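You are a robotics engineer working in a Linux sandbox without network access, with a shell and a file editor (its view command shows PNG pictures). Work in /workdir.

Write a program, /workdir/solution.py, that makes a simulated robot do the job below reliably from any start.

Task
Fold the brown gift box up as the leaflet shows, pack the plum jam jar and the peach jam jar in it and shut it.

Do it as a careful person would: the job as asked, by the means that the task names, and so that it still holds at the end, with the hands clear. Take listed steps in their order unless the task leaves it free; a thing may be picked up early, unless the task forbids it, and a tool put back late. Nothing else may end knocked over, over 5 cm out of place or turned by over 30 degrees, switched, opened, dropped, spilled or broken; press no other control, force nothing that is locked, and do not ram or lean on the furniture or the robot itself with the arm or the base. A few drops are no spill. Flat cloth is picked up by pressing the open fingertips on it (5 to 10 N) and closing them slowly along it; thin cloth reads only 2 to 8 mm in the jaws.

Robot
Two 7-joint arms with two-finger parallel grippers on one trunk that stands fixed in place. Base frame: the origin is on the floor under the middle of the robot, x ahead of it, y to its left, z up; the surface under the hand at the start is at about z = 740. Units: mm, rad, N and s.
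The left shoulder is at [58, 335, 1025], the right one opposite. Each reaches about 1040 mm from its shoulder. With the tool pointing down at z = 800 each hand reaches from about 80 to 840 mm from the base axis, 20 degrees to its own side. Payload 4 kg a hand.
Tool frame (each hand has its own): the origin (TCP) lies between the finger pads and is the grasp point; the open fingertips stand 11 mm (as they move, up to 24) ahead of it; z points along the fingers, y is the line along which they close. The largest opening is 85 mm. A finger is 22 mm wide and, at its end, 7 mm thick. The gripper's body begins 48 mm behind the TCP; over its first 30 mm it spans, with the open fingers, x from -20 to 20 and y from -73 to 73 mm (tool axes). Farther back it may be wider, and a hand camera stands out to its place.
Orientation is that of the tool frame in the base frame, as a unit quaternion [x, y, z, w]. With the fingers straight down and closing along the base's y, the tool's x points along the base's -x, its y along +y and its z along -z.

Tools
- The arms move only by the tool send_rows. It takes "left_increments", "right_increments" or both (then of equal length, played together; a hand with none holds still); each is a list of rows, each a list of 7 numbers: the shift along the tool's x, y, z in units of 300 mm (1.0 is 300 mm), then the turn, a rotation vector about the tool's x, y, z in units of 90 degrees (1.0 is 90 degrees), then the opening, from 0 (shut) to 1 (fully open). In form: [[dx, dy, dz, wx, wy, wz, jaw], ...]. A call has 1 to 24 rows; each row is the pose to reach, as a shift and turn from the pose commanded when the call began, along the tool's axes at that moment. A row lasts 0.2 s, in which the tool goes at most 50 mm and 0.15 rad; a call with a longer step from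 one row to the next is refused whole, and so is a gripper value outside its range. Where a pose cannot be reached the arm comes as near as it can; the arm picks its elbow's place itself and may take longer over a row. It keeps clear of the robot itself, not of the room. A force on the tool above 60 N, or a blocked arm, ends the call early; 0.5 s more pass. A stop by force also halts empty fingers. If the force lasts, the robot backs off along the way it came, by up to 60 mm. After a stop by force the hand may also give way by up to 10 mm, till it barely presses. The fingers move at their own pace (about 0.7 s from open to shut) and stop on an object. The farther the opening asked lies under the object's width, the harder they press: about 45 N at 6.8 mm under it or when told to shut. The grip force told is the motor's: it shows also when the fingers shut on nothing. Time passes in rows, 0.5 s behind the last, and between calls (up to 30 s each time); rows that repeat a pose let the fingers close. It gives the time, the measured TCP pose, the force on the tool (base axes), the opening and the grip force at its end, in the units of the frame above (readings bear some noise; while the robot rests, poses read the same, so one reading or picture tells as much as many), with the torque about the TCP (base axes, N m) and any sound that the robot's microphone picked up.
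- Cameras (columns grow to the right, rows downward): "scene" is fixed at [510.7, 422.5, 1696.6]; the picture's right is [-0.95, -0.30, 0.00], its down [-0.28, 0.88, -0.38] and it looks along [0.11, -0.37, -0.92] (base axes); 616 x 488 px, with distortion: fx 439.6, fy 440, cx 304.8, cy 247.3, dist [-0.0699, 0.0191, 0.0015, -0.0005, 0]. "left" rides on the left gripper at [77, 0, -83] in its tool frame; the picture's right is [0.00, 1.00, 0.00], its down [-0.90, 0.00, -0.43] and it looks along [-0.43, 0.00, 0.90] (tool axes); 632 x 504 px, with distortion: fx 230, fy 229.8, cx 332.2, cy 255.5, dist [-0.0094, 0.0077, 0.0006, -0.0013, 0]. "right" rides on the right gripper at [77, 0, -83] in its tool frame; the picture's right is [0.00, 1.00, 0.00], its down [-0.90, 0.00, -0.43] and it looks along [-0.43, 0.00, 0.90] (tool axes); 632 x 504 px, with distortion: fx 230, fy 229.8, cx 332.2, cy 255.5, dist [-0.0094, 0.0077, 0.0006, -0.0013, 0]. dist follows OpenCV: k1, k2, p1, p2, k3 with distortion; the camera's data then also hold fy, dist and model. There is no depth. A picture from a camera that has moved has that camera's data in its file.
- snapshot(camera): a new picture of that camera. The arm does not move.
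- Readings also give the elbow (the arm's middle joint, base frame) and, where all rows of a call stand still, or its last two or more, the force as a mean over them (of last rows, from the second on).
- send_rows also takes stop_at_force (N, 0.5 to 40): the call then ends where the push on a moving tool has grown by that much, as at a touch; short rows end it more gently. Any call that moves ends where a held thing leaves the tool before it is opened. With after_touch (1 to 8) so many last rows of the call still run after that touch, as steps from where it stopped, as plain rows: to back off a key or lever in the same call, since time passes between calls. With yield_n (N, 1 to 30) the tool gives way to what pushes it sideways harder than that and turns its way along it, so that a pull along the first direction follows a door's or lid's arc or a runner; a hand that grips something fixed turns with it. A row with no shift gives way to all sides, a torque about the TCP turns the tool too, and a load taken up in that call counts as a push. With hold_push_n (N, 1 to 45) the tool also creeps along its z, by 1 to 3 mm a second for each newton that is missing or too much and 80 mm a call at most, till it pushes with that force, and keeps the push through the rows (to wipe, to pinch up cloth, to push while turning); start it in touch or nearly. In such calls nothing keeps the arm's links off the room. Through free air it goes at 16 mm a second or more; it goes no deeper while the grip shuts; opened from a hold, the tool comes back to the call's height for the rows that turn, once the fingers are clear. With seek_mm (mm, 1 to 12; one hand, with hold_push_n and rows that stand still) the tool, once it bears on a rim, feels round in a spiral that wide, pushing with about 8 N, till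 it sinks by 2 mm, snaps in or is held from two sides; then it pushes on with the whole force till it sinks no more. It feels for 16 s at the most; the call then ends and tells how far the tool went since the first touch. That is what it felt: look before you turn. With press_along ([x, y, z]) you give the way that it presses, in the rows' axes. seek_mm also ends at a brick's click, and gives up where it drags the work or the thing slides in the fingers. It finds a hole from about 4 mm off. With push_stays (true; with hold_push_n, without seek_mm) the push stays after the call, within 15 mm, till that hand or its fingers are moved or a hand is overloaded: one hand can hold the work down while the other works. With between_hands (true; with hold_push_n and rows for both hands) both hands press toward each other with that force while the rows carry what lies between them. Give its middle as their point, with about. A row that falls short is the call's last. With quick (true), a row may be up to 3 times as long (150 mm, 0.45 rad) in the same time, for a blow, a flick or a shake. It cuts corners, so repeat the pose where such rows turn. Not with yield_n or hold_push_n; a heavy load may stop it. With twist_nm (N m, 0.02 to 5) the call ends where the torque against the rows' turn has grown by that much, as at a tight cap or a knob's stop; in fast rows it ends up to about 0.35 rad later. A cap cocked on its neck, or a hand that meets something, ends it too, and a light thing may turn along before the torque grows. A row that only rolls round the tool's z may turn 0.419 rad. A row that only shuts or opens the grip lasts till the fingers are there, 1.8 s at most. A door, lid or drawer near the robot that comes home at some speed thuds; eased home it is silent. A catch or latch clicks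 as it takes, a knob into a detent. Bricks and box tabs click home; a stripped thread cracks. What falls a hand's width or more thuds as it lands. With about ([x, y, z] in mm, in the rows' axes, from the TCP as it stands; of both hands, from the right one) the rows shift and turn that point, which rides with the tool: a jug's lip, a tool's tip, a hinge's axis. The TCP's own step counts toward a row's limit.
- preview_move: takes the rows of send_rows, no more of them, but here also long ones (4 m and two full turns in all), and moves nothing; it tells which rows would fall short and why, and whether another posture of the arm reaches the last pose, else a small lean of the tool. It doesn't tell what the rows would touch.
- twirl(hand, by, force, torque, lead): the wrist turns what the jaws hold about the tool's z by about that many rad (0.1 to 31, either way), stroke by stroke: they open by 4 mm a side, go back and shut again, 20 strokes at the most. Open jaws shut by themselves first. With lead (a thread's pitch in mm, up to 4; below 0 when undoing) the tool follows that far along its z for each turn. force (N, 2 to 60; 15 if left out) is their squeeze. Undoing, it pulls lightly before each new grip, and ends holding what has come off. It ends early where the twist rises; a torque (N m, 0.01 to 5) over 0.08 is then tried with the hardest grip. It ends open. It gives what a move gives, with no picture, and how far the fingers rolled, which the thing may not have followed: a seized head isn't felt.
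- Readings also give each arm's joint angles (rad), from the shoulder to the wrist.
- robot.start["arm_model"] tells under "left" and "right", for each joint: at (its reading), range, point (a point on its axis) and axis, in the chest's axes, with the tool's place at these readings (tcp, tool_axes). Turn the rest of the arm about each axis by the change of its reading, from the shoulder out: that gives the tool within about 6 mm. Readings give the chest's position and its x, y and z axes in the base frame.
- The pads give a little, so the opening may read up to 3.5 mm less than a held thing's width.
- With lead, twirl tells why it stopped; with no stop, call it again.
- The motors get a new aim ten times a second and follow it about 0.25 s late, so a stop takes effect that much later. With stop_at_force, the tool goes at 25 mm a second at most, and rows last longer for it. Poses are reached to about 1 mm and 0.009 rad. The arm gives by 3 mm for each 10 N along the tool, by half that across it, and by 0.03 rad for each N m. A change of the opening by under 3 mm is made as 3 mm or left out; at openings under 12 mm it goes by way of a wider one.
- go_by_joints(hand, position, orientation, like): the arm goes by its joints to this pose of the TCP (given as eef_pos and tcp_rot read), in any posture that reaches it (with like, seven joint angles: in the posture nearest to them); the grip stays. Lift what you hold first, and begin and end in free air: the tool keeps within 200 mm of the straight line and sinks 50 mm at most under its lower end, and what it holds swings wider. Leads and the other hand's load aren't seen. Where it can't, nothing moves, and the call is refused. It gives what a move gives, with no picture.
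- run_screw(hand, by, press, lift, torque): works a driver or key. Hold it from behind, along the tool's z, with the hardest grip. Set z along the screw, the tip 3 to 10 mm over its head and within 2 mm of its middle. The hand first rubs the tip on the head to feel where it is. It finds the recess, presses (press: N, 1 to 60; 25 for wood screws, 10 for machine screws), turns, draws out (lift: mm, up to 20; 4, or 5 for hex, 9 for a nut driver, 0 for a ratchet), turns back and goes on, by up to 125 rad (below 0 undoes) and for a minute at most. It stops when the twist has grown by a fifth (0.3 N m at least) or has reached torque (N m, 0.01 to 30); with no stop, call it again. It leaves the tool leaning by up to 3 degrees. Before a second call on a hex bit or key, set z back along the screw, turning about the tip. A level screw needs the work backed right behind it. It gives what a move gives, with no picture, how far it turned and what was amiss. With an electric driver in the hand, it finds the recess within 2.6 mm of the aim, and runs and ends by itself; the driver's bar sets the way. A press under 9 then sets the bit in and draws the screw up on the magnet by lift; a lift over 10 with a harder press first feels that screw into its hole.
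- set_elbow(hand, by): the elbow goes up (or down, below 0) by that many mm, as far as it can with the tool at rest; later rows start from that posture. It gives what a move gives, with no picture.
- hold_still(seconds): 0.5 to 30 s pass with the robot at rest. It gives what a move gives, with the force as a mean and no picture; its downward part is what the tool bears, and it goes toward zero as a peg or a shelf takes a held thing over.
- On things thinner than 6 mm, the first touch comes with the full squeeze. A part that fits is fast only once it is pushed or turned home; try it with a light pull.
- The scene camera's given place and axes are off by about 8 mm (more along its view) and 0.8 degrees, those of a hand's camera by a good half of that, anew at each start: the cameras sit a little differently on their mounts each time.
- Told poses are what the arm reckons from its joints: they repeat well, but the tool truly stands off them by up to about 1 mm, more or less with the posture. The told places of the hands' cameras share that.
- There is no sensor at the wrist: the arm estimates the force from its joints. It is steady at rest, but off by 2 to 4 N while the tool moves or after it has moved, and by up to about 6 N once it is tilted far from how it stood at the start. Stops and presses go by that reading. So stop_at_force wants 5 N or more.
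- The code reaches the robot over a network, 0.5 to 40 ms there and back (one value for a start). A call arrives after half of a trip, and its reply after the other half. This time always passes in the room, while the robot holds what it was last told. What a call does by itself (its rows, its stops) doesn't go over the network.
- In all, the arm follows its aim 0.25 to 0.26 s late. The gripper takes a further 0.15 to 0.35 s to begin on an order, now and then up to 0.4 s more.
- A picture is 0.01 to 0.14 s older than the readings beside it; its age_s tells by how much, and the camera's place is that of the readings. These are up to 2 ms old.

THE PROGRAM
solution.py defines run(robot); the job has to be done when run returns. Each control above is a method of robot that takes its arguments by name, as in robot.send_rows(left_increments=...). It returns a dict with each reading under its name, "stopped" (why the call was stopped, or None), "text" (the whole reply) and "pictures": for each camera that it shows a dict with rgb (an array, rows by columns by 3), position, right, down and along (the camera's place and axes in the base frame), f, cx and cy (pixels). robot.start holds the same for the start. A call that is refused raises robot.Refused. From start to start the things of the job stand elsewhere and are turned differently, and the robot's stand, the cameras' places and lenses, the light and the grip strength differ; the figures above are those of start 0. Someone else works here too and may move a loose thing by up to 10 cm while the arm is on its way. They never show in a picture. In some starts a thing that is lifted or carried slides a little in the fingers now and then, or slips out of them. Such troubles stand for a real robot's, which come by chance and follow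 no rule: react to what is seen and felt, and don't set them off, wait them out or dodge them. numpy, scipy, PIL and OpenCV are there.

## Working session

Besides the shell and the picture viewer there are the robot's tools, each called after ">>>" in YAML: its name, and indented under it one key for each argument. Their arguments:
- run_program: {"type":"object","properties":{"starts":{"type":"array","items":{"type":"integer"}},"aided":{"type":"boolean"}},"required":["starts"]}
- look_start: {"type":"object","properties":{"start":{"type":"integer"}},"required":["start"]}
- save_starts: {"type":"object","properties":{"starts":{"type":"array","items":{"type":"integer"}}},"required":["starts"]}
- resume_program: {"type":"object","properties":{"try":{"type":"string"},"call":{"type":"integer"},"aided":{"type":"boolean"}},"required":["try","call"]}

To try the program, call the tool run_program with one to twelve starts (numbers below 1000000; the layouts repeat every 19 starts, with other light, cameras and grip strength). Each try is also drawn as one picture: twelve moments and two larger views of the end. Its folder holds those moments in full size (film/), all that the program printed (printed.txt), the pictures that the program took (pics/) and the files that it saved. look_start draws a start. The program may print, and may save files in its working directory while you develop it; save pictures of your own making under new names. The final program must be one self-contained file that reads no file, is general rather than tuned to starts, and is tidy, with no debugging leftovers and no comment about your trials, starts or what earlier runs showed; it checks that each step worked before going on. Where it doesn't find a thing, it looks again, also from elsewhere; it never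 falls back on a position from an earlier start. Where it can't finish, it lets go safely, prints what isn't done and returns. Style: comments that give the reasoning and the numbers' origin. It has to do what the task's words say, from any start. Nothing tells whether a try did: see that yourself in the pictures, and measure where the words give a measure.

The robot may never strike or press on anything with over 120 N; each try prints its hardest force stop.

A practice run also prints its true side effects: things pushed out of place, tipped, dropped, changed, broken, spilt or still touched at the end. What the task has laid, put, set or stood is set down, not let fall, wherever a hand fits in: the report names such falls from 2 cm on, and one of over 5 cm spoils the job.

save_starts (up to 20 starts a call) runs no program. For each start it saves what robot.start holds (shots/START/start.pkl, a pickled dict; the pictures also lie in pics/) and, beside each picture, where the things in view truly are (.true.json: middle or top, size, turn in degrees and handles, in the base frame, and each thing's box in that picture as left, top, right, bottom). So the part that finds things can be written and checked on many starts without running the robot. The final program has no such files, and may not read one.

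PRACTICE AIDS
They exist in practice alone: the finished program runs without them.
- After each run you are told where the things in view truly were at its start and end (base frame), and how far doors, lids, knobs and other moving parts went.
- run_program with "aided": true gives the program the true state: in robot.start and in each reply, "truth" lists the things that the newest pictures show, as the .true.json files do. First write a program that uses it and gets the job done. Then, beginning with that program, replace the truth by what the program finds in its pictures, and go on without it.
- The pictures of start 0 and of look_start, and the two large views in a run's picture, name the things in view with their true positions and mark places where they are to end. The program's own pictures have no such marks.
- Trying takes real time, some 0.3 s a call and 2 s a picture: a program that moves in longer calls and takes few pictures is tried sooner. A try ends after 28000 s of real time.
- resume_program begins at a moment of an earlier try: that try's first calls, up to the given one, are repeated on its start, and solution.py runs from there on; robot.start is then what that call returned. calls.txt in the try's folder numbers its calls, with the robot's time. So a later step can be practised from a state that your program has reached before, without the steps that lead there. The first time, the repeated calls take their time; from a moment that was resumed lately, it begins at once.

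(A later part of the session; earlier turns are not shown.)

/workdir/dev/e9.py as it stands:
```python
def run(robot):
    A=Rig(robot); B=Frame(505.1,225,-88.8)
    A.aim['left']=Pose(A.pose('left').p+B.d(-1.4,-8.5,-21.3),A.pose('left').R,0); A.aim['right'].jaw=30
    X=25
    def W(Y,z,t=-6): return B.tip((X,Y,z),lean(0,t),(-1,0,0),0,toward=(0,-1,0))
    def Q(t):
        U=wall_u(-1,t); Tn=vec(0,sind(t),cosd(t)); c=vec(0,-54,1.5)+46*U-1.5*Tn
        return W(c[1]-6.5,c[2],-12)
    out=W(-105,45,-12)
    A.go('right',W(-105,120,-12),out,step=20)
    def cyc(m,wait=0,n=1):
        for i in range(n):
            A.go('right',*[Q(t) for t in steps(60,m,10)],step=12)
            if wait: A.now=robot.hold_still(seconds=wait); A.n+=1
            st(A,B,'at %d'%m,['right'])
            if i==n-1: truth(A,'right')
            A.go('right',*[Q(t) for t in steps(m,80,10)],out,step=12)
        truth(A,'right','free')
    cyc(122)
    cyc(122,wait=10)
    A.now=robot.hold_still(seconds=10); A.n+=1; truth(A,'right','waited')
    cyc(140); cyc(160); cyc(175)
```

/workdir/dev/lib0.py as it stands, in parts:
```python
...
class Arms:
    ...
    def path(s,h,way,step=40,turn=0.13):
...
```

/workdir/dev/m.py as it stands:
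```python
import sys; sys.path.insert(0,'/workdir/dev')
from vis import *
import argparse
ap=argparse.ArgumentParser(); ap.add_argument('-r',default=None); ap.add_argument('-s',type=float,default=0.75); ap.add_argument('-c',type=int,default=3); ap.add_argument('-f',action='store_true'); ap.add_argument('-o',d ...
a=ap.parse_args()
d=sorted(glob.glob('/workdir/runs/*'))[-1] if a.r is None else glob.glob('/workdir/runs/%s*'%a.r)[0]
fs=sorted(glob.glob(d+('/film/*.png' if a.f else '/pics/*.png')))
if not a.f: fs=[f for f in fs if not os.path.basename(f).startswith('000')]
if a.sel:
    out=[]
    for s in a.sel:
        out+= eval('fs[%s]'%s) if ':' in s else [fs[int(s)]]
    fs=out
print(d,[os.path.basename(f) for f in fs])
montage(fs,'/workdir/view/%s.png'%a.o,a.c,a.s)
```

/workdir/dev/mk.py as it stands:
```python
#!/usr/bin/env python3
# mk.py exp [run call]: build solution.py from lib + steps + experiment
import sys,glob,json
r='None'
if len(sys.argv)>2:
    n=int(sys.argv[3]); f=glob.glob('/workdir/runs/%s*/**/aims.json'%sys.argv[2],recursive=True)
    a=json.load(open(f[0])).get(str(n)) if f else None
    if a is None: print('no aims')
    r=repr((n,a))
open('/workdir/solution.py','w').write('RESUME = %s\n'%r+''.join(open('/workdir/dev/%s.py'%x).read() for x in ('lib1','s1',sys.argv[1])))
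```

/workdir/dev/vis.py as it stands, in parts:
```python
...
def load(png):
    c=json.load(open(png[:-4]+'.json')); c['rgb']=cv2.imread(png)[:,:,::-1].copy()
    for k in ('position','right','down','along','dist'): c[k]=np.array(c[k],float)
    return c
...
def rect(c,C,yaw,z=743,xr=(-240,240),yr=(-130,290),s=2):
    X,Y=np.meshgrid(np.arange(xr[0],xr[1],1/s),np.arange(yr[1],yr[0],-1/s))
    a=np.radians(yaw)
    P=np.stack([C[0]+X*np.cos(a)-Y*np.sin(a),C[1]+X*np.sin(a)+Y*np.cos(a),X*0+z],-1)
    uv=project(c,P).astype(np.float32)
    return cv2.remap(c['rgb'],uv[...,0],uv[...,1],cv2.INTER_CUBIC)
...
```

View /workdir/start0/pics/000_scene.png

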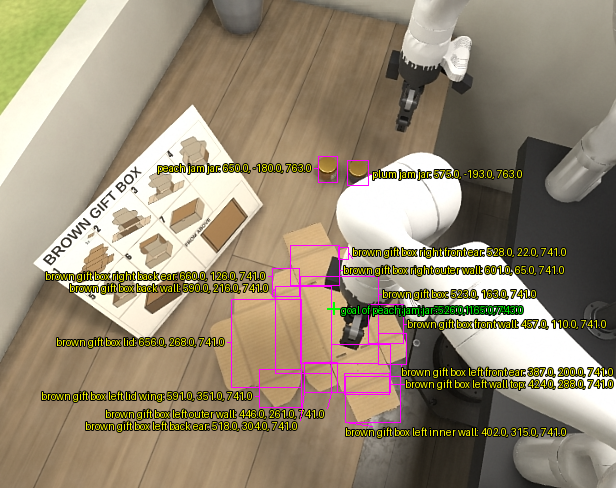

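```bash
cd /workdir; ls -la view pics | head -60; ls runs/022_start3 runs/022_start3/pics runs/003_start3/pics runs/002_start4/pics; cat shots/3/pics/000_scene.true.json | head -c 6000
```

```text
pics:
total 8
drwxr-xr-x 2 agent agent 4096 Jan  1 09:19 .
drwxr-xr-x 8 agent agent 4096 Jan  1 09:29 ..

view:
total 11152
drwxr-xr-x 2 agent agent    4096 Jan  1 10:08 .
drwxr-xr-x 8 agent agent    4096 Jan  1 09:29 ..
-rw-r--r-- 1 agent agent  728822 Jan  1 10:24 a.png
-rw-r--r-- 1 agent agent 1443985 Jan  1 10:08 b.png
-rw-r--r-- 1 agent agent  932339 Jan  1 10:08 c.png
-rw-r--r-- 1 agent agent 2629067 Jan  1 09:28 sc0.png
-rw-r--r-- 1 agent agent 2664660 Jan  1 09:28 sc12.png
-rw-r--r-- 1 agent agent  408220 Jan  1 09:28 sc18.png
-rw-r--r-- 1 agent agent 2593532 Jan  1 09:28 sc6.png
runs/002_start4/pics:
000_left.json
000_left.png
000_right.json
000_right.png
000_scene.json
000_scene.png
003_left.json
003_left.png
005_left.json
005_left.png
008_left.json
008_left.png
010_left.json
010_left.png
012_left.json
012_left.png
015_scene.json
015_scene.png

runs/003_start3/pics:
000_left.json
000_left.png
000_right.json
000_right.png
000_scene.json
000_scene.png
002_left.json
002_left.png
004_left.json
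004_left.png
007_left.json
007_left.png
009_left.json
009_left.png
021_left.json
021_left.png
023_right.json
023_right.png
024_scene.json
024_scene.png

runs/022_start3:
aims.json
calls.txt
film
film.png
pics
printed.txt
solution.py

runs/022_start3/pics:
027_right.json
027_right.png
030_right.json
030_right.png
033_right.json
033_right.png
037_right.json
037_right.png
039_right.json
039_right.png
042_right.json
042_right.png
044_right.json
044_right.png
047_right.json
047_right.png
049_right.json
049_right.png
052_right.json
052_right.png
054_right.json
054_right.png
057_right.json
057_right.png
{"time_s": 0.0, "things": [{"name": "brown gift box", "centre": [572.0, 196.0, 741.0], "size": [186.0, 108.0, 3.0], "yaw": -90.0, "tilt": 0, "foot_top_z": [740.0, 743.0], "box": [170, 254, 257, 310]}, {"name": "plum jam jar", "centre": [549.0, -171.0, 763.0], "size": [48.0, 48.0, 46.0], "yaw": -87.0, "tilt": 0, "foot_top_z": [740.0, 786.0], "box": [374, 270, 399, 294]}, {"name": "brown gift box inside", "top": [576.0, 196.0, 743.0], "size": [142.0, 81.0], "yaw": -90.0}, {"name": "peach jam jar", "centre": [636.0, -196.0, 763.0], "size": [48.0, 48.0, 46.0], "yaw": -86.0, "tilt": 0, "foot_top_z": [740.0, 786.0], "box": [382, 229, 408, 254]}, {"name": "brown gift box left front ear", "centre": [488.0, 310.0, 741.0], "handles": [[492.0, 328.0, 741.0]], "moves": "turns", "axis": [1.0, 0.0, 0.0], "pivot": [486.0, 287.0, 741.0], "now": -0.0, "shut_open": [90.0, 0.0], "box": [148, 310, 172, 334]}, {"name": "brown gift box front wall", "centre": [487.0, 197.0, 741.0], "moves": "turns", "axis": [0.0, 1.0, 0.0], "pivot": [518.0, 196.0, 741.0], "now": 0.0, "shut_open": [90.0, 0.0], "box": [172, 304, 257, 338]}, {"name": "brown gift box left outer wall", "centre": [573.0, 321.0, 741.0], "moves":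 "turns", "axis": [1.0, 0.0, 0.0], "pivot": [573.0, 290.0, 741.0], "now": -0.0, "shut_open": [90.0, 0.0], "box": [141, 258, 170, 310]}, {"name": "brown gift box left wall top", "centre": [573.0, 356.0, 741.0], "moves": "turns", "axis": [1.0, 0.0, 0.0], "pivot": [573.0, 353.0, 741.0], "now": 0.0, "shut_open": [90.0, 0.0], "box": [137, 261, 141, 308]}, {"name": "brown gift box left inner wall", "centre": [573.0, 390.0, 741.0], "handles": [[573.0, 414.0, 741.0]], "moves": "turns", "axis": [1.0, 0.0, 0.0], "pivot": [573.0, 359.0, 741.0], "now": 0.0, "shut_open": [90.0, 0.0], "box": [108, 261, 138, 308]}, {"name": "brown gift box right inner wall", "centre": [571.0, 2.0, 741.0], "handles": [[571.0, -21.0, 741.0]], "moves": "turns", "axis": [-1.0, 0.0, 0.0], "pivot": [571.0, 33.0, 741.0], "now": 0.0, "shut_open": [90.0, 0.0], "box": [289, 254, 320, 302]}, {"name": "brown gift box right front ear", "centre": [487.0, 83.0, 741.0], "handles": [[491.0, 65.0, 741.0]], "moves": "turns", "axis": [-1.0, 0.0, 0.0], "pivot": [485.0, 107.0, 741.0], "now": -0.0, "shut_open": [90.0, 0.0], "box": [255, 305, 280, 334]}, {"name": "brown gift box left back ear", "centre": [657.0, 310.0, 741.0], "handles": [[653.0, 328.0, 741.0]], "moves": "turns", "axis": [1.0, 0.0, 0.0], "pivot": [659.0, 286.0, 741.0], "now": 0.0, "shut_open": [90.0, 0.0], "box": [148, 230, 172, 258]}, {"name": "brown gift box back wall", "centre": [658.0, 196.0, 741.0], "moves": "turns", "axis": [0.0, -1.0, 0.0], "pivot": [626.0, 196.0, 741.0], "now": -0.0, "shut_open": [90.0, 0.0], "box": [171, 225, 255, 258]}, {"name": "brown gift box right wall top", "centre": [571.0, 36.0, 741.0], "moves": "turns", "axis": [-1.0, 0.0, 0.0], "pivot": [571.0, 40.0, 741.0], "now": 0.0, "shut_open": [90.0, 0.0], "box": [285, 254, 290, 302]},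 {"name": "brown gift box right outer wall", "centre": [571.0, 71.0, 741.0], "moves": "turns", "axis": [-1.0, 0.0, 0.0], "pivot": [572.0, 103.0, 741.0], "now": -0.0, "shut_open": [90.0, 0.0], "box": [256, 252, 288, 305]}, {"name": "brown gift box right back ear", "centre": [656.0, 82.0, 741.0], "handles": [[652.0, 64.0, 741.0]], "moves": "turns", "axis": [-1.0, 0.0, 0.0], "pivot": [658.0, 106.0, 741.0], "now": 0.0, "shut_open": [90.0, 0.0], "box": [254, 227, 278, 253]}]}
```

```bash
cd /workdir; python3 dev/m.py -r 002 -s 1.0 -c 3 0 1 2 3 4 5; head -c 1500 runs/022_start3/printed.txt
```

```text
/workdir/runs/002_start4 ['003_left.png', '005_left.png', '008_left.png', '010_left.png', '012_left.png', '015_scene.png']
at 122 [22] t=36.7 | r tip[ 24.2 -37.7  41.5] d[ 0.8  0.2 -0.2] F[-1.  -1.9  0.4] o0.0 g26
TRUTH  [23] right ([505.0, 225.0, 742.0], -89.0, 0) {'FW': 118.1}
TRUTH free [25] right ([505.0, 225.0, 742.0], -89.0, 0) {'FW': 62.7}
at 122 [27] t=51.8 | r tip[ 24.  -38.   41.4] d[ 1.   0.5 -0.1] F[ 0.3 -3.4  1. ] o0.0 g26
TRUTH  [28] right ([505.0, 225.0, 742.0], -89.0, 0) {'FW': 118.0}
TRUTH free [30] right ([505.0, 225.0, 742.0], -89.0, 0) {'FW': 67.0}
TRUTH waited [32] right ([505.0, 225.0, 742.0], -89.0, 0) {'FW': 67.0}
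at 140 [33] t=67.5 | r tip[ 24.1 -25.9  33.3] d[ 0.8 -0.3 -1.1] F[ 0.1 -2.7  2.7] o0.0 g26
TRUTH  [34] right ([505.0, 225.0, 741.0], -89.0, 0) {'FW': 134.2}
TRUTH free [36] right ([505.0, 225.0, 742.0], -89.0, 0) {'FW': 70.9}
at 160 [37] t=73.4 | r tip[ 24.2 -20.4  27.1] d[ 0.7  2.5 -8.4] F[ 5.  -8.3 13. ] o0.0 g26
TRUTH  [38] right ([505.0, 225.0, 741.0], -89.0, 0) {'FW': 143.4, 'RFE': -16.2, 'LFE': -16.2}
TRUTH free [40] right ([505.0, 225.0, 742.0], -89.0, 0) {'FW': 76.5, 'RFE': -6.0, 'LFE': -6.0}
at 175 [41] t=79.8 | r tip[ 24.  -17.7  22.9] d[  1.    2.9 -15.9] F[  8.7 -11.9  24.6] o0.0 g27
TRUTH  [42] right ([505.0, 225.0, 741.0], -89.0, 0) {'FW': 149.6, 'RFE': -33.5, 'LFE': -33.5}
TRUTH free [44] right ([505.0, 225.0, 742.0], -89.0, 0) {'FW': 81.9, 'RFE': -21.8, 'LFE': -21.8}
```

View /workdir/view/a.png

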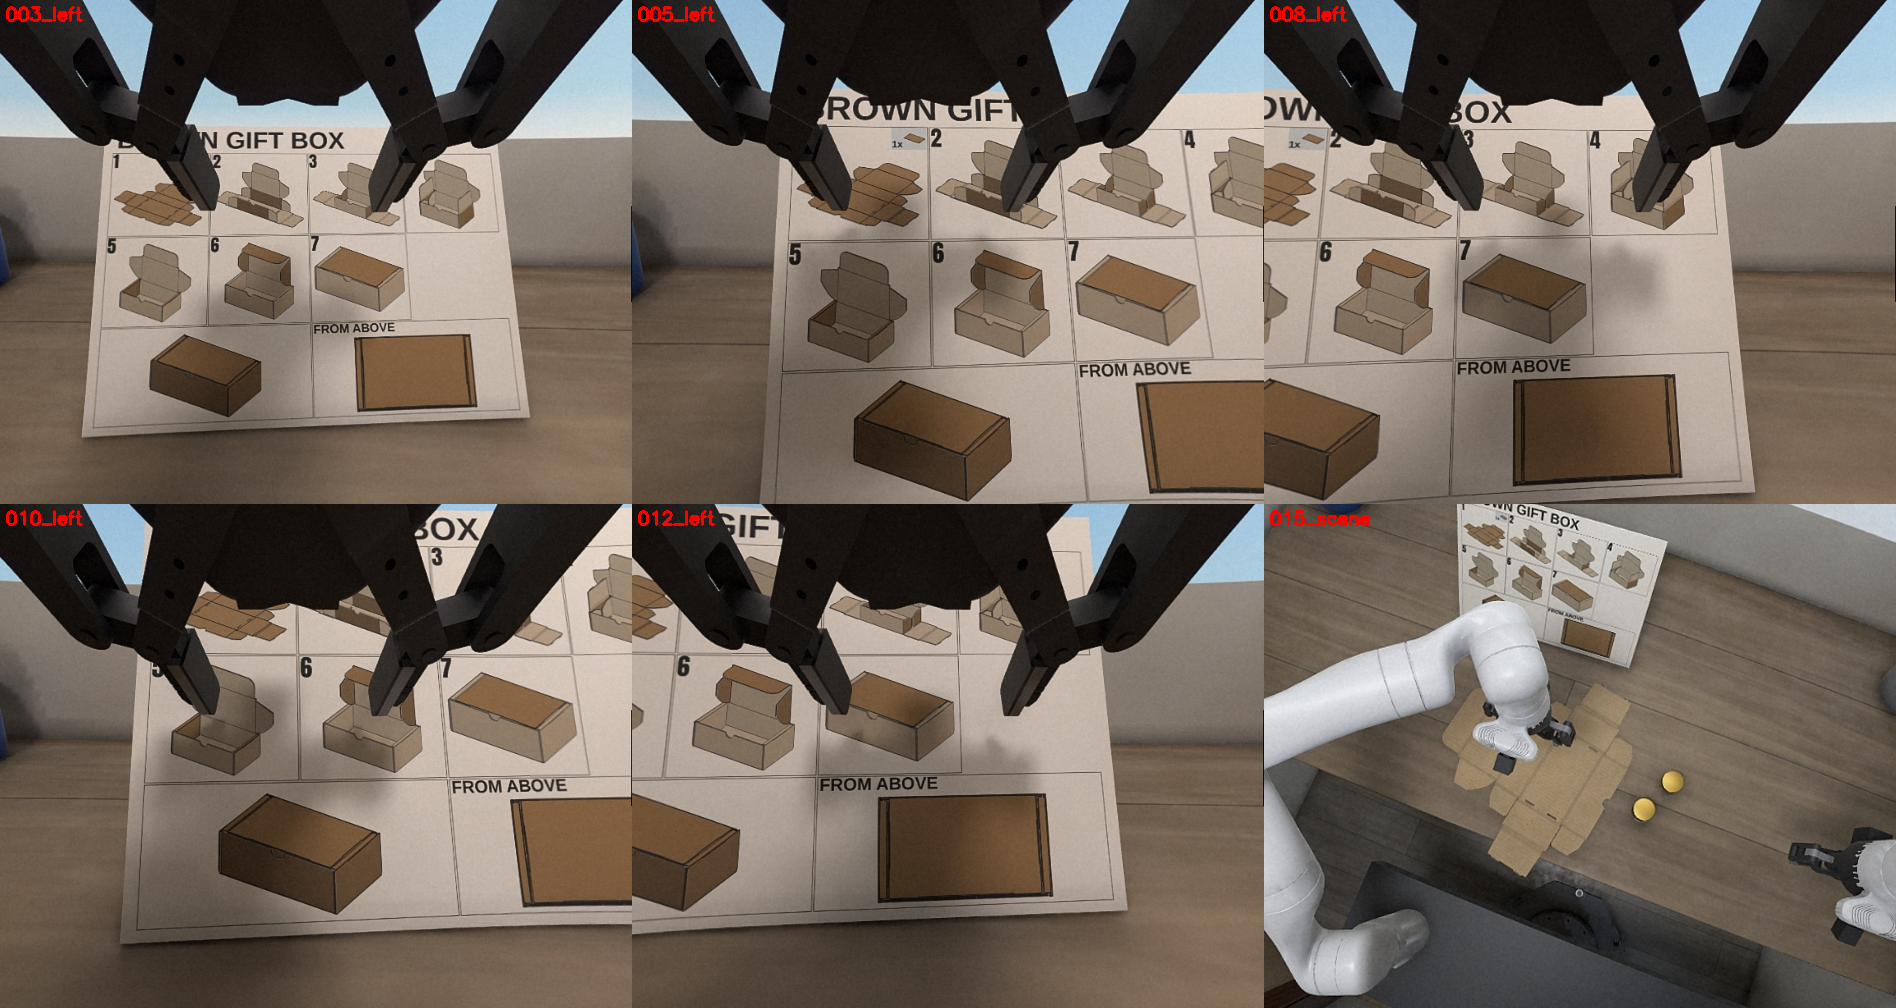

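```bash
cd /workdir; head -30 runs/022_start3/calls.txt | cut -c1-150; head -1 runs/022_start3/solution.py | cut -c1-200
python3 - <<'E'
s=open('dev/e9.py').read()
i=s.index("    cyc(122)\n")
s=s[:i]+"""    cyc(137)
    for w in (5,10,15,30,30,30): cyc(137,wait=w)
"""
open('dev/e10.py','w').write(s)
E
```

```text
1 0.1 s snapshot
2 3.2 s send_rows
3 4.4 s send_rows
4 6.1 s send_rows
5 7.5 s send_rows
6 7.5 s snapshot
7 11.9 s send_rows
8 14.3 s go_by_joints
9 17.1 s go_by_joints
10 18.2 s send_rows
11 19.2 s send_rows
12 24.1 s send_rows
13 25.9 s send_rows
14 25.9 s snapshot
15 27.3 s send_rows
16 27.3 s snapshot
17 29.0 s send_rows
18 29.1 s snapshot
19 32.2 s send_rows
20 32.2 s snapshot
21 34.3 s send_rows
22 36.7 s send_rows
23 36.7 s snapshot
24 38.9 s send_rows
25 38.9 s snapshot
26 41.2 s send_rows
27 51.8 s hold_still
28 51.8 s snapshot
29 54.1 s send_rows
30 54.2 s snapshot
RESUME = (20, None)
```

```bash
cd /workdir; python3 dev/mk.py e10 022 20; head -c 200 solution.py
```

```text
no aims
RESUME = (20, None)
import numpy as np, cv2
from scipy.optimize import least_squares
from scipy.spatial.transform import Rotation as Rot

HANDS = ('left', 'right')
TABLE = 740.0
DOWN = np.array([0., 0
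```

>>> resume_program:
  try: "022_start3"
  call: 20
  aided: true

```text
start 3: the program ran to its end; ended at 194 s after 35 calls; force stops 0; side effects: gift box is still touched; picture: runs/023_start3/film.png
truly, at the start (base frame, mm): brown gift box middle [572.0, 196.0, 741.0], turned -90.0 degrees; plum jam jar middle [549.0, -171.0, 763.0], turned -87.0 degrees; brown gift box inside top [576.0, 196.0, 743.0], turned -90.0 degrees; peach jam jar middle [636.0, -196.0, 763.0], turned -86.0 degrees; brown gift box left front ear middle [488.0, 310.0, 741.0], turned to -0.0 degrees (shut 90.0, open 0.0); brown gift box front wall middle [487.0, 197.0, 741.0], turned to 0.0 degrees (shut 90.0, open 0.0); brown gift box left outer wall middle [573.0, 321.0, 741.0], turned to -0.0 degrees (shut 90.0, open 0.0); brown gift box left wall top middle [573.0, 356.0, 741.0], turned to 0.0 degrees (shut 90.0, open 0.0); brown gift box left inner wall middle [573.0, 390.0, 741.0], turned to 0.0 degrees (shut 90.0, open 0.0); brown gift box right inner wall middle [571.0, 2.0, 741.0], turned to 0.0 degrees (shut 90.0, open 0.0); brown gift box right front ear middle [487.0, 83.0, 741.0], turned to -0.0 degrees (shut 90.0, open 0.0); brown gift box left back ear middle [657.0, 310.0, 741.0], turned to 0.0 degrees (shut 90.0, open 0.0); brown gift box back wall middle [658.0, 196.0, 741.0], turned to -0.0 degrees (shut 90.0, open 0.0); brown gift box right wall top middle [571.0, 36.0, 741.0], turned to 0.0 degrees (shut 90.0, open 0.0); brown gift box right outer wall middle [571.0, 71.0, 741.0], turned to -0.0 degrees (shut 90.0, open 0.0); brown gift box right back ear middle [656.0, 82.0, 741.0], turned to 0.0 degrees (shut 90.0, open 0.0)
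truly, at the end (base frame, mm): brown gift box middle [505.0, 225.0, 742.0], turned -89.0 degrees; plum jam jar middle [549.0, -171.0, 763.0], turned -87.0 degrees; brown gift box inside top [509.0, 225.0, 743.0], turned -89.0 degrees; peach jam jar middle [636.0, -196.0, 763.0], turned -86.0 degrees; brown gift box back wall middle [590.0, 227.0, 742.0], turned to 0.0 degrees (shut 90.0, open 0.0); brown gift box front wall middle [444.0, 223.0, 772.0], turned to 78.4 degrees (shut 90.0, open 0.0); brown gift box right front ear middle [447.0, 110.0, 771.0], turned to 0.0 degrees (shut 90.0, open 0.0); brown gift box right back ear middle [591.0, 113.0, 742.0], turned to 0.0 degrees (shut 90.0, open 0.0); brown gift box left back ear middle [586.0, 340.0, 742.0], turned to 0.0 degrees (shut 90.0, open 0.0); brown gift box lid middle [674.0, 229.0, 742.0], turned to -0.0 degrees (shut 90.0, open 0.0); brown gift box right outer wall middle [508.0, 100.0, 742.0], turned to 0.1 degrees (shut 90.0, open 0.0); brown gift box left outer wall middle [502.0, 350.0, 742.0], turned to 0.1 degrees (shut 90.0, open 0.0); brown gift box left front ear middle [442.0, 337.0, 771.0], turned to 0.0 degrees (shut 90.0, open 0.0); brown gift box right lid wing middle [677.0, 123.0, 742.0], turned to 0.0 degrees (shut 90.0, open 0.0); brown gift box left lid wing middle [672.0, 334.0, 742.0], turned to 0.0 degrees (shut 90.0, open 0.0); brown gift box right wall top middle [508.0, 65.0, 742.0], turned to 0.6 degrees (shut 90.0, open 0.0)
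truly, parts that move: brown gift box left front ear turns from 90 (shut) to 0 (open) degrees: -0 at the start, -0 to -0 on the way, 0 at the end; brown gift box front wall turns from 90 (shut) to 0 (open) degrees: 0 at the start, 0 to 132.2 on the way, 78.4 at the end; brown gift box left outer wall turns from 90 (shut) to 0 (open) degrees: -0 at the start, -0 to 0.6 on the way, 0.1 at the end; brown gift box left wall top turns from 90 (shut) to 0 (open) degrees: 0 at the start, 0 to 0 on the way, 0 at the end; brown gift box left inner wall turns from 90 (shut) to 0 (open) degrees: 0 at the start, 0 to 0 on the way, 0 at the end; brown gift box right inner wall turns from 90 (shut) to 0 (open) degrees: 0 at the start, 0 to 0 on the way, 0 at the end; brown gift box right front ear turns from 90 (shut) to 0 (open) degrees: -0 at the start, -0 to -0 on the way, 0 at the end; brown gift box left back ear turns from 90 (shut) to 0 (open) degrees: 0 at the start, 0 to 0 on the way, 0 at the end
at 137 [22] t=37.5 | r tip[ 24.4 -27.6  35.6] d[ 0.6 -0.4 -1.6] F[-0.1 -1.7  2.2] o0.0 g27
TRUTH  [23] right ([505.0, 225.0, 741.0], -89.0, 0) {'FW': 131.0}
TRUTH free [25] right ([505.0, 225.0, 742.0], -89.0, 0) {'FW': 66.2}
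at 137 [27] t=48.0 | r tip[ 24.6 -27.5  35.8] d[ 0.4 -0.5 -1.8] F[0.  0.5 3.5] o0.0 g27
TRUTH  [28] right ([505.0, 225.0, 741.0], -89.0, 0) {'FW': 131.0}
TRUTH free [30] right ([505.0, 225.0, 742.0], -89.0, 0) {'FW': 76.3}
at 137 [32] t=64.2 | r tip[ 24.2 -27.9  34.7] d[ 0.8 -0.1 -0.7] F[-0.5 -1.8  3.7] o0.0 g26
TRUTH  [33] right ([505.0, 225.0, 741.0], -89.0, 0) {'FW': 131.7}
TRUTH free [35] right ([505.0, 225.0, 742.0], -89.0, 0) {'FW': 78.1}
at 137 [37] t=84.8 | r tip[ 24.6 -28.4  34.6] d[ 0.4  0.4 -0.6] F[-0.7 -1.6  1.6] o0.0 g26
TRUTH  [38] right ([505.0, 225.0, 741.0], -89.0, 0) {'FW': 131.5}
TRUTH free [40] right ([505.0, 225.0, 742.0], -89.0, 0) {'FW': 78.1}
at 137 [42] t=120.3 | r tip[ 24.6 -27.8  34.7] d[ 0.4 -0.2 -0.7] F[-0.6 -2.4  2.8] o0.0 g26
TRUTH  [43] right ([505.0, 225.0, 741.0], -89.0, 0) {'FW': 131.8}
TRUTH free [45] right ([505.0, 225.0, 742.0], -89.0, 0) {'FW': 78.2}
at 137 [47] t=155.8 | r tip[ 24.6 -28.3  34.6] d[ 0.4  0.3 -0.6] F[-0.7 -1.9  3. ] o0.0 g27
TRUTH  [48] right ([505.0, 225.0, 741.0], -89.0, 0) {'FW': 131.7}
TRUTH free [50] right ([505.0, 225.0, 742.0], -89.0, 0) {'FW': 78.3}
at 137 [52] t=191.3 | r tip[ 24.2 -28.   34.4] d[ 0.8  0.  -0.4] F[ 0.2 -1.3  2.8] o0.0 g26
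TRUTH  [53] right ([505.0, 225.0, 741.0], -89.0, 0) {'FW': 132.2}
TRUTH free [55] right ([505.0, 225.0, 742.0], -89.0, 0) {'FW': 78.4}
```

```bash
cd /workdir; cat dev/geo.py | head -40; ls runs/015_start3/pics runs/005_start3/pics runs/004_start3/pics; python3 - <<'E'
import json,glob
for f in sorted(glob.glob('runs/0*/pics/*_left.json'))[:60]:
    c=json.load(open(f)); print(f[5:],[round(v) for v in c['position']],[round(v,2) for v in c['along']])
E
```

```text
import json,pickle,numpy as np
from collections import defaultdict
D=defaultdict(lambda: defaultdict(list))
for i in range(19):
    T={}
    for c in ['scene','left','right']:
        for t in json.load(open(f'shots/{i}/pics/000_{c}.true.json'))['things']: T[t['name']]=t
    b=T['brown gift box']
    try: a=np.array(T['brown gift box lid']['centre'])-np.array(T['brown gift box front wall']['centre'])
    except KeyError: continue
    y=np.arctan2(a[1],a[0])-np.pi/2
    R=np.array([[np.cos(y),-np.sin(y),0],[np.sin(y),np.cos(y),0],[0,0,1]])
    for n,t in T.items():
        if 'brown' not in n:
            if 'jar' not in n: print(i,t)
            continue
        for k in ['centre','pivot','top']:
            if k in t: D[n][k].append(R.T@(np.array(t[k])-b['centre']))
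        if 'handles' in t: D[n]['h'].append(R.T@(np.array(t['handles'][0])-b['centre']))
        if 'axis' in t: D[n]['axis'].append(R.T@np.array(t['axis'])); D[n]['so'].append(t['shut_open']); D[n]['now'].append(t['now'])
for n in sorted(D):
    print(n,{k:(np.round(np.mean(v,0),1).tolist()) for k,v in D[n].items()},len(list(D[n].values())[0]))
runs/004_start3/pics:
000_left.json
000_left.png
000_right.json
000_right.png
000_scene.json
000_scene.png
002_left.json
002_left.png
004_left.json
004_left.png
007_left.json
007_left.png
009_left.json
009_left.png
020_left.json
020_left.png
022_right.json
022_right.png
023_scene.json
023_scene.png

runs/005_start3/pics:
000_left.json
000_left.png
000_right.json
000_right.png
000_scene.json
000_scene.png
011_left.json
011_left.png
014_left.json
014_left.png
016_left.json
016_left.png
018_left.json
018_left.png
020_left.json
020_left.png
021_scene.json
021_scene.png

runs/015_start3/pics:
000_left.json
000_left.png
000_right.json
000_right.png
000_scene.json
000_scene.png
001_left.json
001_left.png
007_left.json
007_left.png
011_left.json
011_left.png
018_left.json
018_left.png
020_left.json
020_left.png
022_left.json
022_left.png
002_start4/pics/000_left.json [462, 321, 1058] [0.43, -0.0, -0.9]
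002_start4/pics/003_left.json [640, 320, 980] [0.92, 0.0, -0.4]
002_start4/pics/005_left.json [700, 412, 960] [0.92, -0.0, -0.4]
002_start4/pics/008_left.json [700, 232, 961] [0.92, 0.0, -0.4]
002_start4/pics/010_left.json [680, 411, 901] [0.92, -0.0, -0.4]
002_start4/pics/012_left.json [680, 231, 901] [0.92, 0.0, -0.4]
003_start3/pics/000_left.json [401, 260, 1100] [0.43, 0.0, -0.9]
003_start3/pics/002_left.json [594, 198, 1003] [0.01, 0.0, -1.0]
003_start3/pics/004_left.json [600, 198, 997] [0.02, -0.0, -1.0]
003_start3/pics/007_left.json [442, 302, 963] [0.02, -0.0, -1.0]
003_start3/pics/009_left.json [441, 93, 964] [0.02, -0.0, -1.0]
003_start3/pics/021_left.json [398, 242, 896] [0.45, -0.0, -0.89]
004_start3/pics/000_left.json [401, 260, 1100] [0.43, 0.0, -0.9]
004_start3/pics/002_left.json [595, 198, 1004] [0.01, -0.0, -1.0]
004_start3/pics/004_left.json [600, 198, 997] [0.02, -0.0, -1.0]
004_start3/pics/007_left.json [540, 300, 900] [0.0, -0.0, -1.0]
004_start3/pics/009_left.json [541, 90, 900] [0.0, 0.0, -1.0]
004_start3/pics/020_left.json [496, 241, 850] [0.43, -0.0, -0.9]
005_start3/pics/000_left.json [401, 260, 1100] [0.43, 0.0, -0.9]
005_start3/pics/011_left.json [452, 175, 850] [0.0, 0.43, -0.9]
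005_start3/pics/014_left.json [453, 175, 859] [0.0, 0.43, -0.9]
005_start3/pics/016_left.json [456, 175, 869] [0.0, 0.43, -0.9]
005_start3/pics/018_left.json [467, 175, 888] [0.0, 0.43, -0.9]
005_start3/pics/020_left.json [483, 175, 901] [0.0, 0.43, -0.9]
006_start3/pics/000_left.json [401, 260, 1100] [0.43, 0.0, -0.9]
007_start3/pics/000_left.json [401, 260, 1100] [0.43, 0.0, -0.9]
008_start3/pics/000_left.json [401, 260, 1100] [0.43, 0.0, -0.9]
008_start3/pics/016_left.json [455, 176, 861] [0.0, 0.43, -0.9]
008_start3/pics/028_left.json [374, 253, 861] [0.43, -0.0, -0.9]
008_start3/pics/041_left.json [475, 175, 860] [0.09, 0.43, -0.9]
009_start3/pics/000_left.json [401, 260, 1100] [0.43, 0.0, -0.9]
009_start3/pics/010_left.json [462, 150, 848] [0.09, 0.43, -0.9]
009_start3/pics/021_left.json [473, 151, 866] [0.09, 0.43, -0.9]
010_start3/pics/000_left.json [401, 260, 1100] [0.43, 0.0, -0.9]
010_start3/pics/016_left.json [474, 304, 878] [0.09, -0.43, -0.9]
010_start3/pics/019_left.json [488, 304, 892] [0.09, -0.43, -0.9]
010_start3/pics/021_left.json [452, 304, 888] [0.1, -0.43, -0.9]
010_start3/pics/024_left.json [507, 303, 883] [0.09, -0.43, -0.9]
010_start3/pics/026_left.json [483, 303, 883] [0.09, -0.43, -0.9]
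010_start3/pics/029_left.json [522, 304, 883] [0.09, -0.43, -0.9]
010_start3/pics/031_left.json [497, 303, 883] [0.09, -0.43, -0.9]
010_start3/pics/033_left.json [538, 304, 883] [0.09, -0.43, -0.9]
010_start3/pics/035_left.json [512, 303, 883] [0.09, -0.43, -0.9]
011_start3/pics/018_left.json [488, 304, 878] [0.09, -0.43, -0.9]
011_start3/pics/020_left.json [502, 304, 895] [0.09, -0.43, -0.9]
011_start3/pics/022_left.json [456, 307, 888] [0.09, -0.43, -0.9]
011_start3/pics/027_left.json [511, 307, 882] [0.09, -0.43, -0.9]
011_start3/pics/029_left.json [486, 307, 883] [0.09, -0.43, -0.9]
011_start3/pics/031_left.json [526, 306, 883] [0.09, -0.43, -0.9]
011_start3/pics/034_left.json [501, 307, 883] [0.09, -0.43, -0.9]
011_start3/pics/036_left.json [541, 307, 882] [0.09, -0.43, -0.9]
011_start3/pics/038_left.json [516, 306, 883] [0.09, -0.43, -0.9]
012_start3/pics/022_left.json [505, 306, 897] [0.07, -0.43, -0.9]
012_start3/pics/024_left.json [474, 305, 890] [0.09, -0.43, -0.9]
012_start3/pics/030_left.json [525, 305, 884] [0.08, -0.43, -0.9]
012_start3/pics/032_left.json [500, 307, 884] [0.08, -0.43, -0.9]
012_start3/pics/034_left.json [539, 306, 884] [0.08, -0.43, -0.9]
012_start3/pics/037_left.json [516, 307, 884] [0.08, -0.43, -0.9]
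012_start3/pics/039_left.json [554, 305, 885] [0.07, -0.43, -0.9]
012_start3/pics/041_left.json [531, 306, 884] [0.08, -0.43, -0.9]
```

```bash
cd /workdir; cat > dev/t_rect.py <<'E'
import sys; sys.path.insert(0,'dev')
from vis import *
c=load('runs/003_start3/pics/002_left.png')
s=3
im=rect(c,(572,196),-90,z=743,xr=(-240,240),yr=(-130,290),s=s)[:,:,::-1].copy()
for x in range(-240,241,20):
    for y in range(-120,291,20):
        cv2.circle(im,(int((x+240)*s),int((290-y)*s)),2 if (x%100 or y%100) else 4,(255,0,0),-1)
cv2.imwrite('view/a.png',im)
E
python3 dev/t_rect.py
```

```text
(no output)
```

View /workdir/view/a.png

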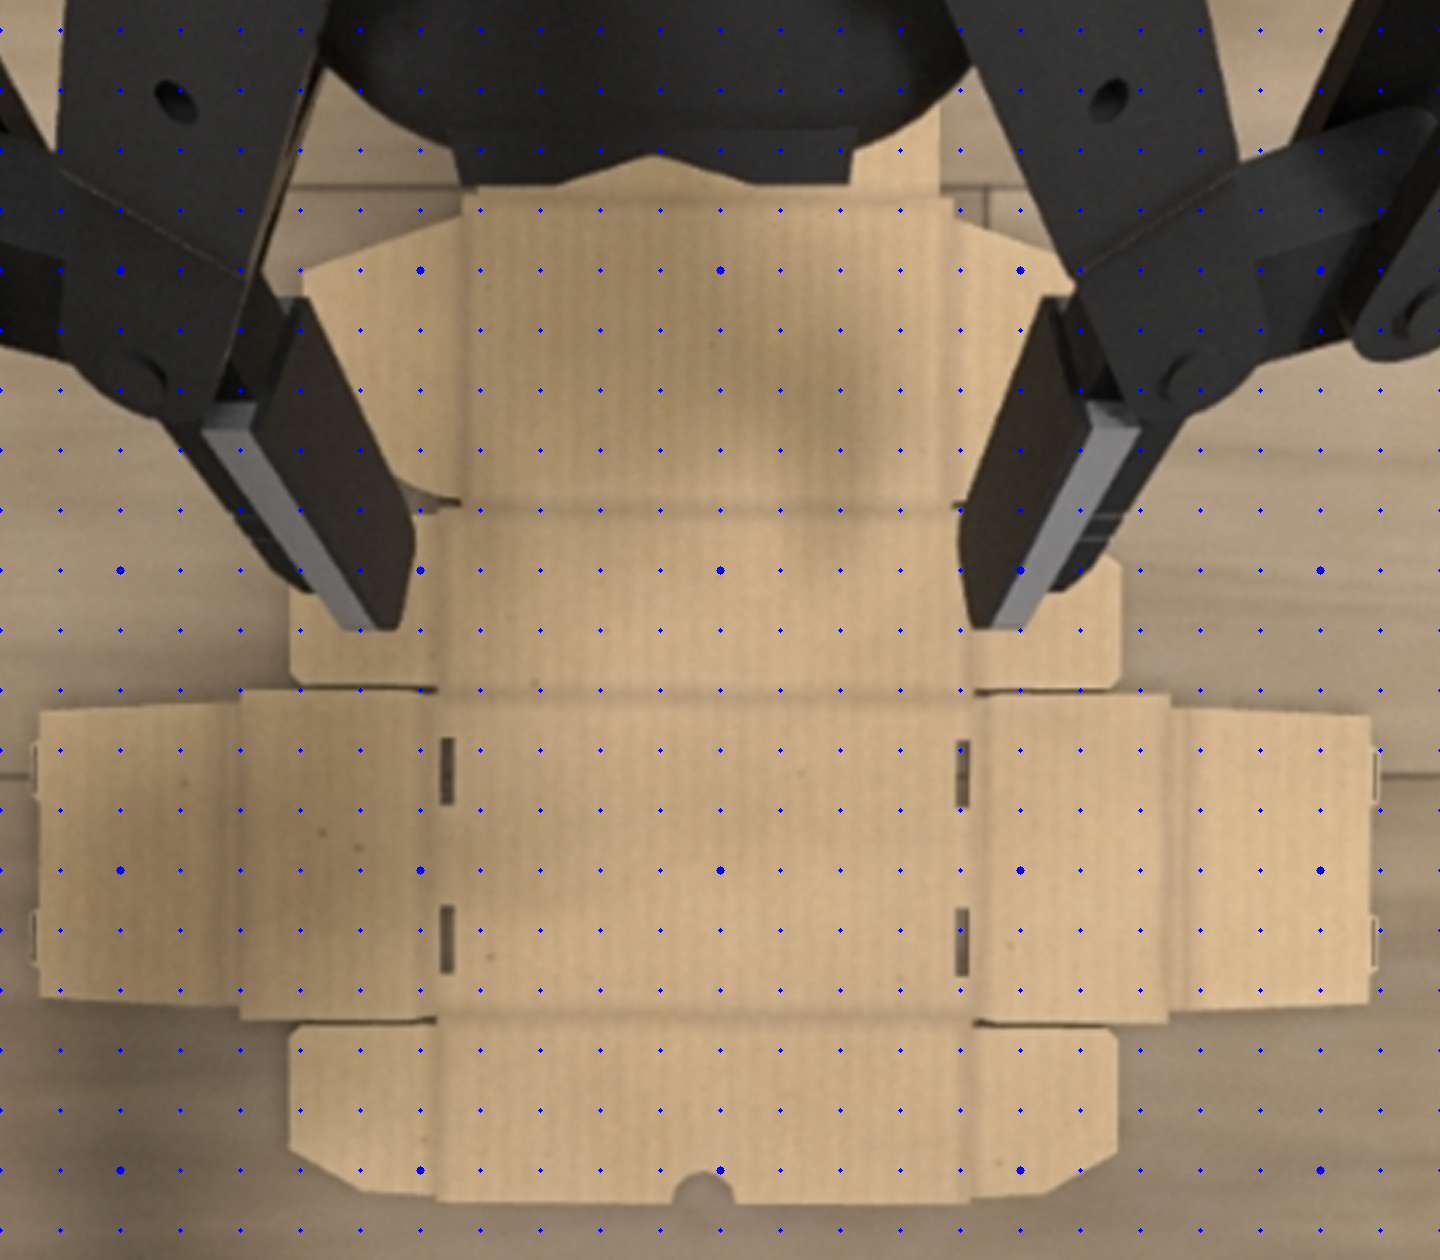

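```bash
cd /workdir; cat > dev/t_rect.py <<'E'
import sys; sys.path.insert(0,'dev')
from vis import *
out=[]
for f,C,yaw in (('runs/003_start3/pics/007_left.png',(572,196),-90),('runs/015_start3/pics/007_left.png',(505.1,225),-88.8),('runs/004_start3/pics/004_left.png',(572,196),-90),('runs/003_start3/pics/000_left.png',(572,196),-90)):
    c=load(f); s=2.5
    im=rect(c,C,yaw,z=743,xr=(-160,160),yr=(40,290),s=s)[:,:,::-1].copy()
    for x in range(-160,161,20):
        for y in range(40,291,20):
            cv2.circle(im,(int((x+160)*s),int((290-y)*s)),1 if (x%100 or y%100) else 3,(255,0,0),-1)
    out.append(im)
cv2.imwrite('view/a.png',np.vstack([np.hstack(out[:2]),np.hstack(out[2:])]))
E
python3 dev/t_rect.py
```

```text
(no output)
```

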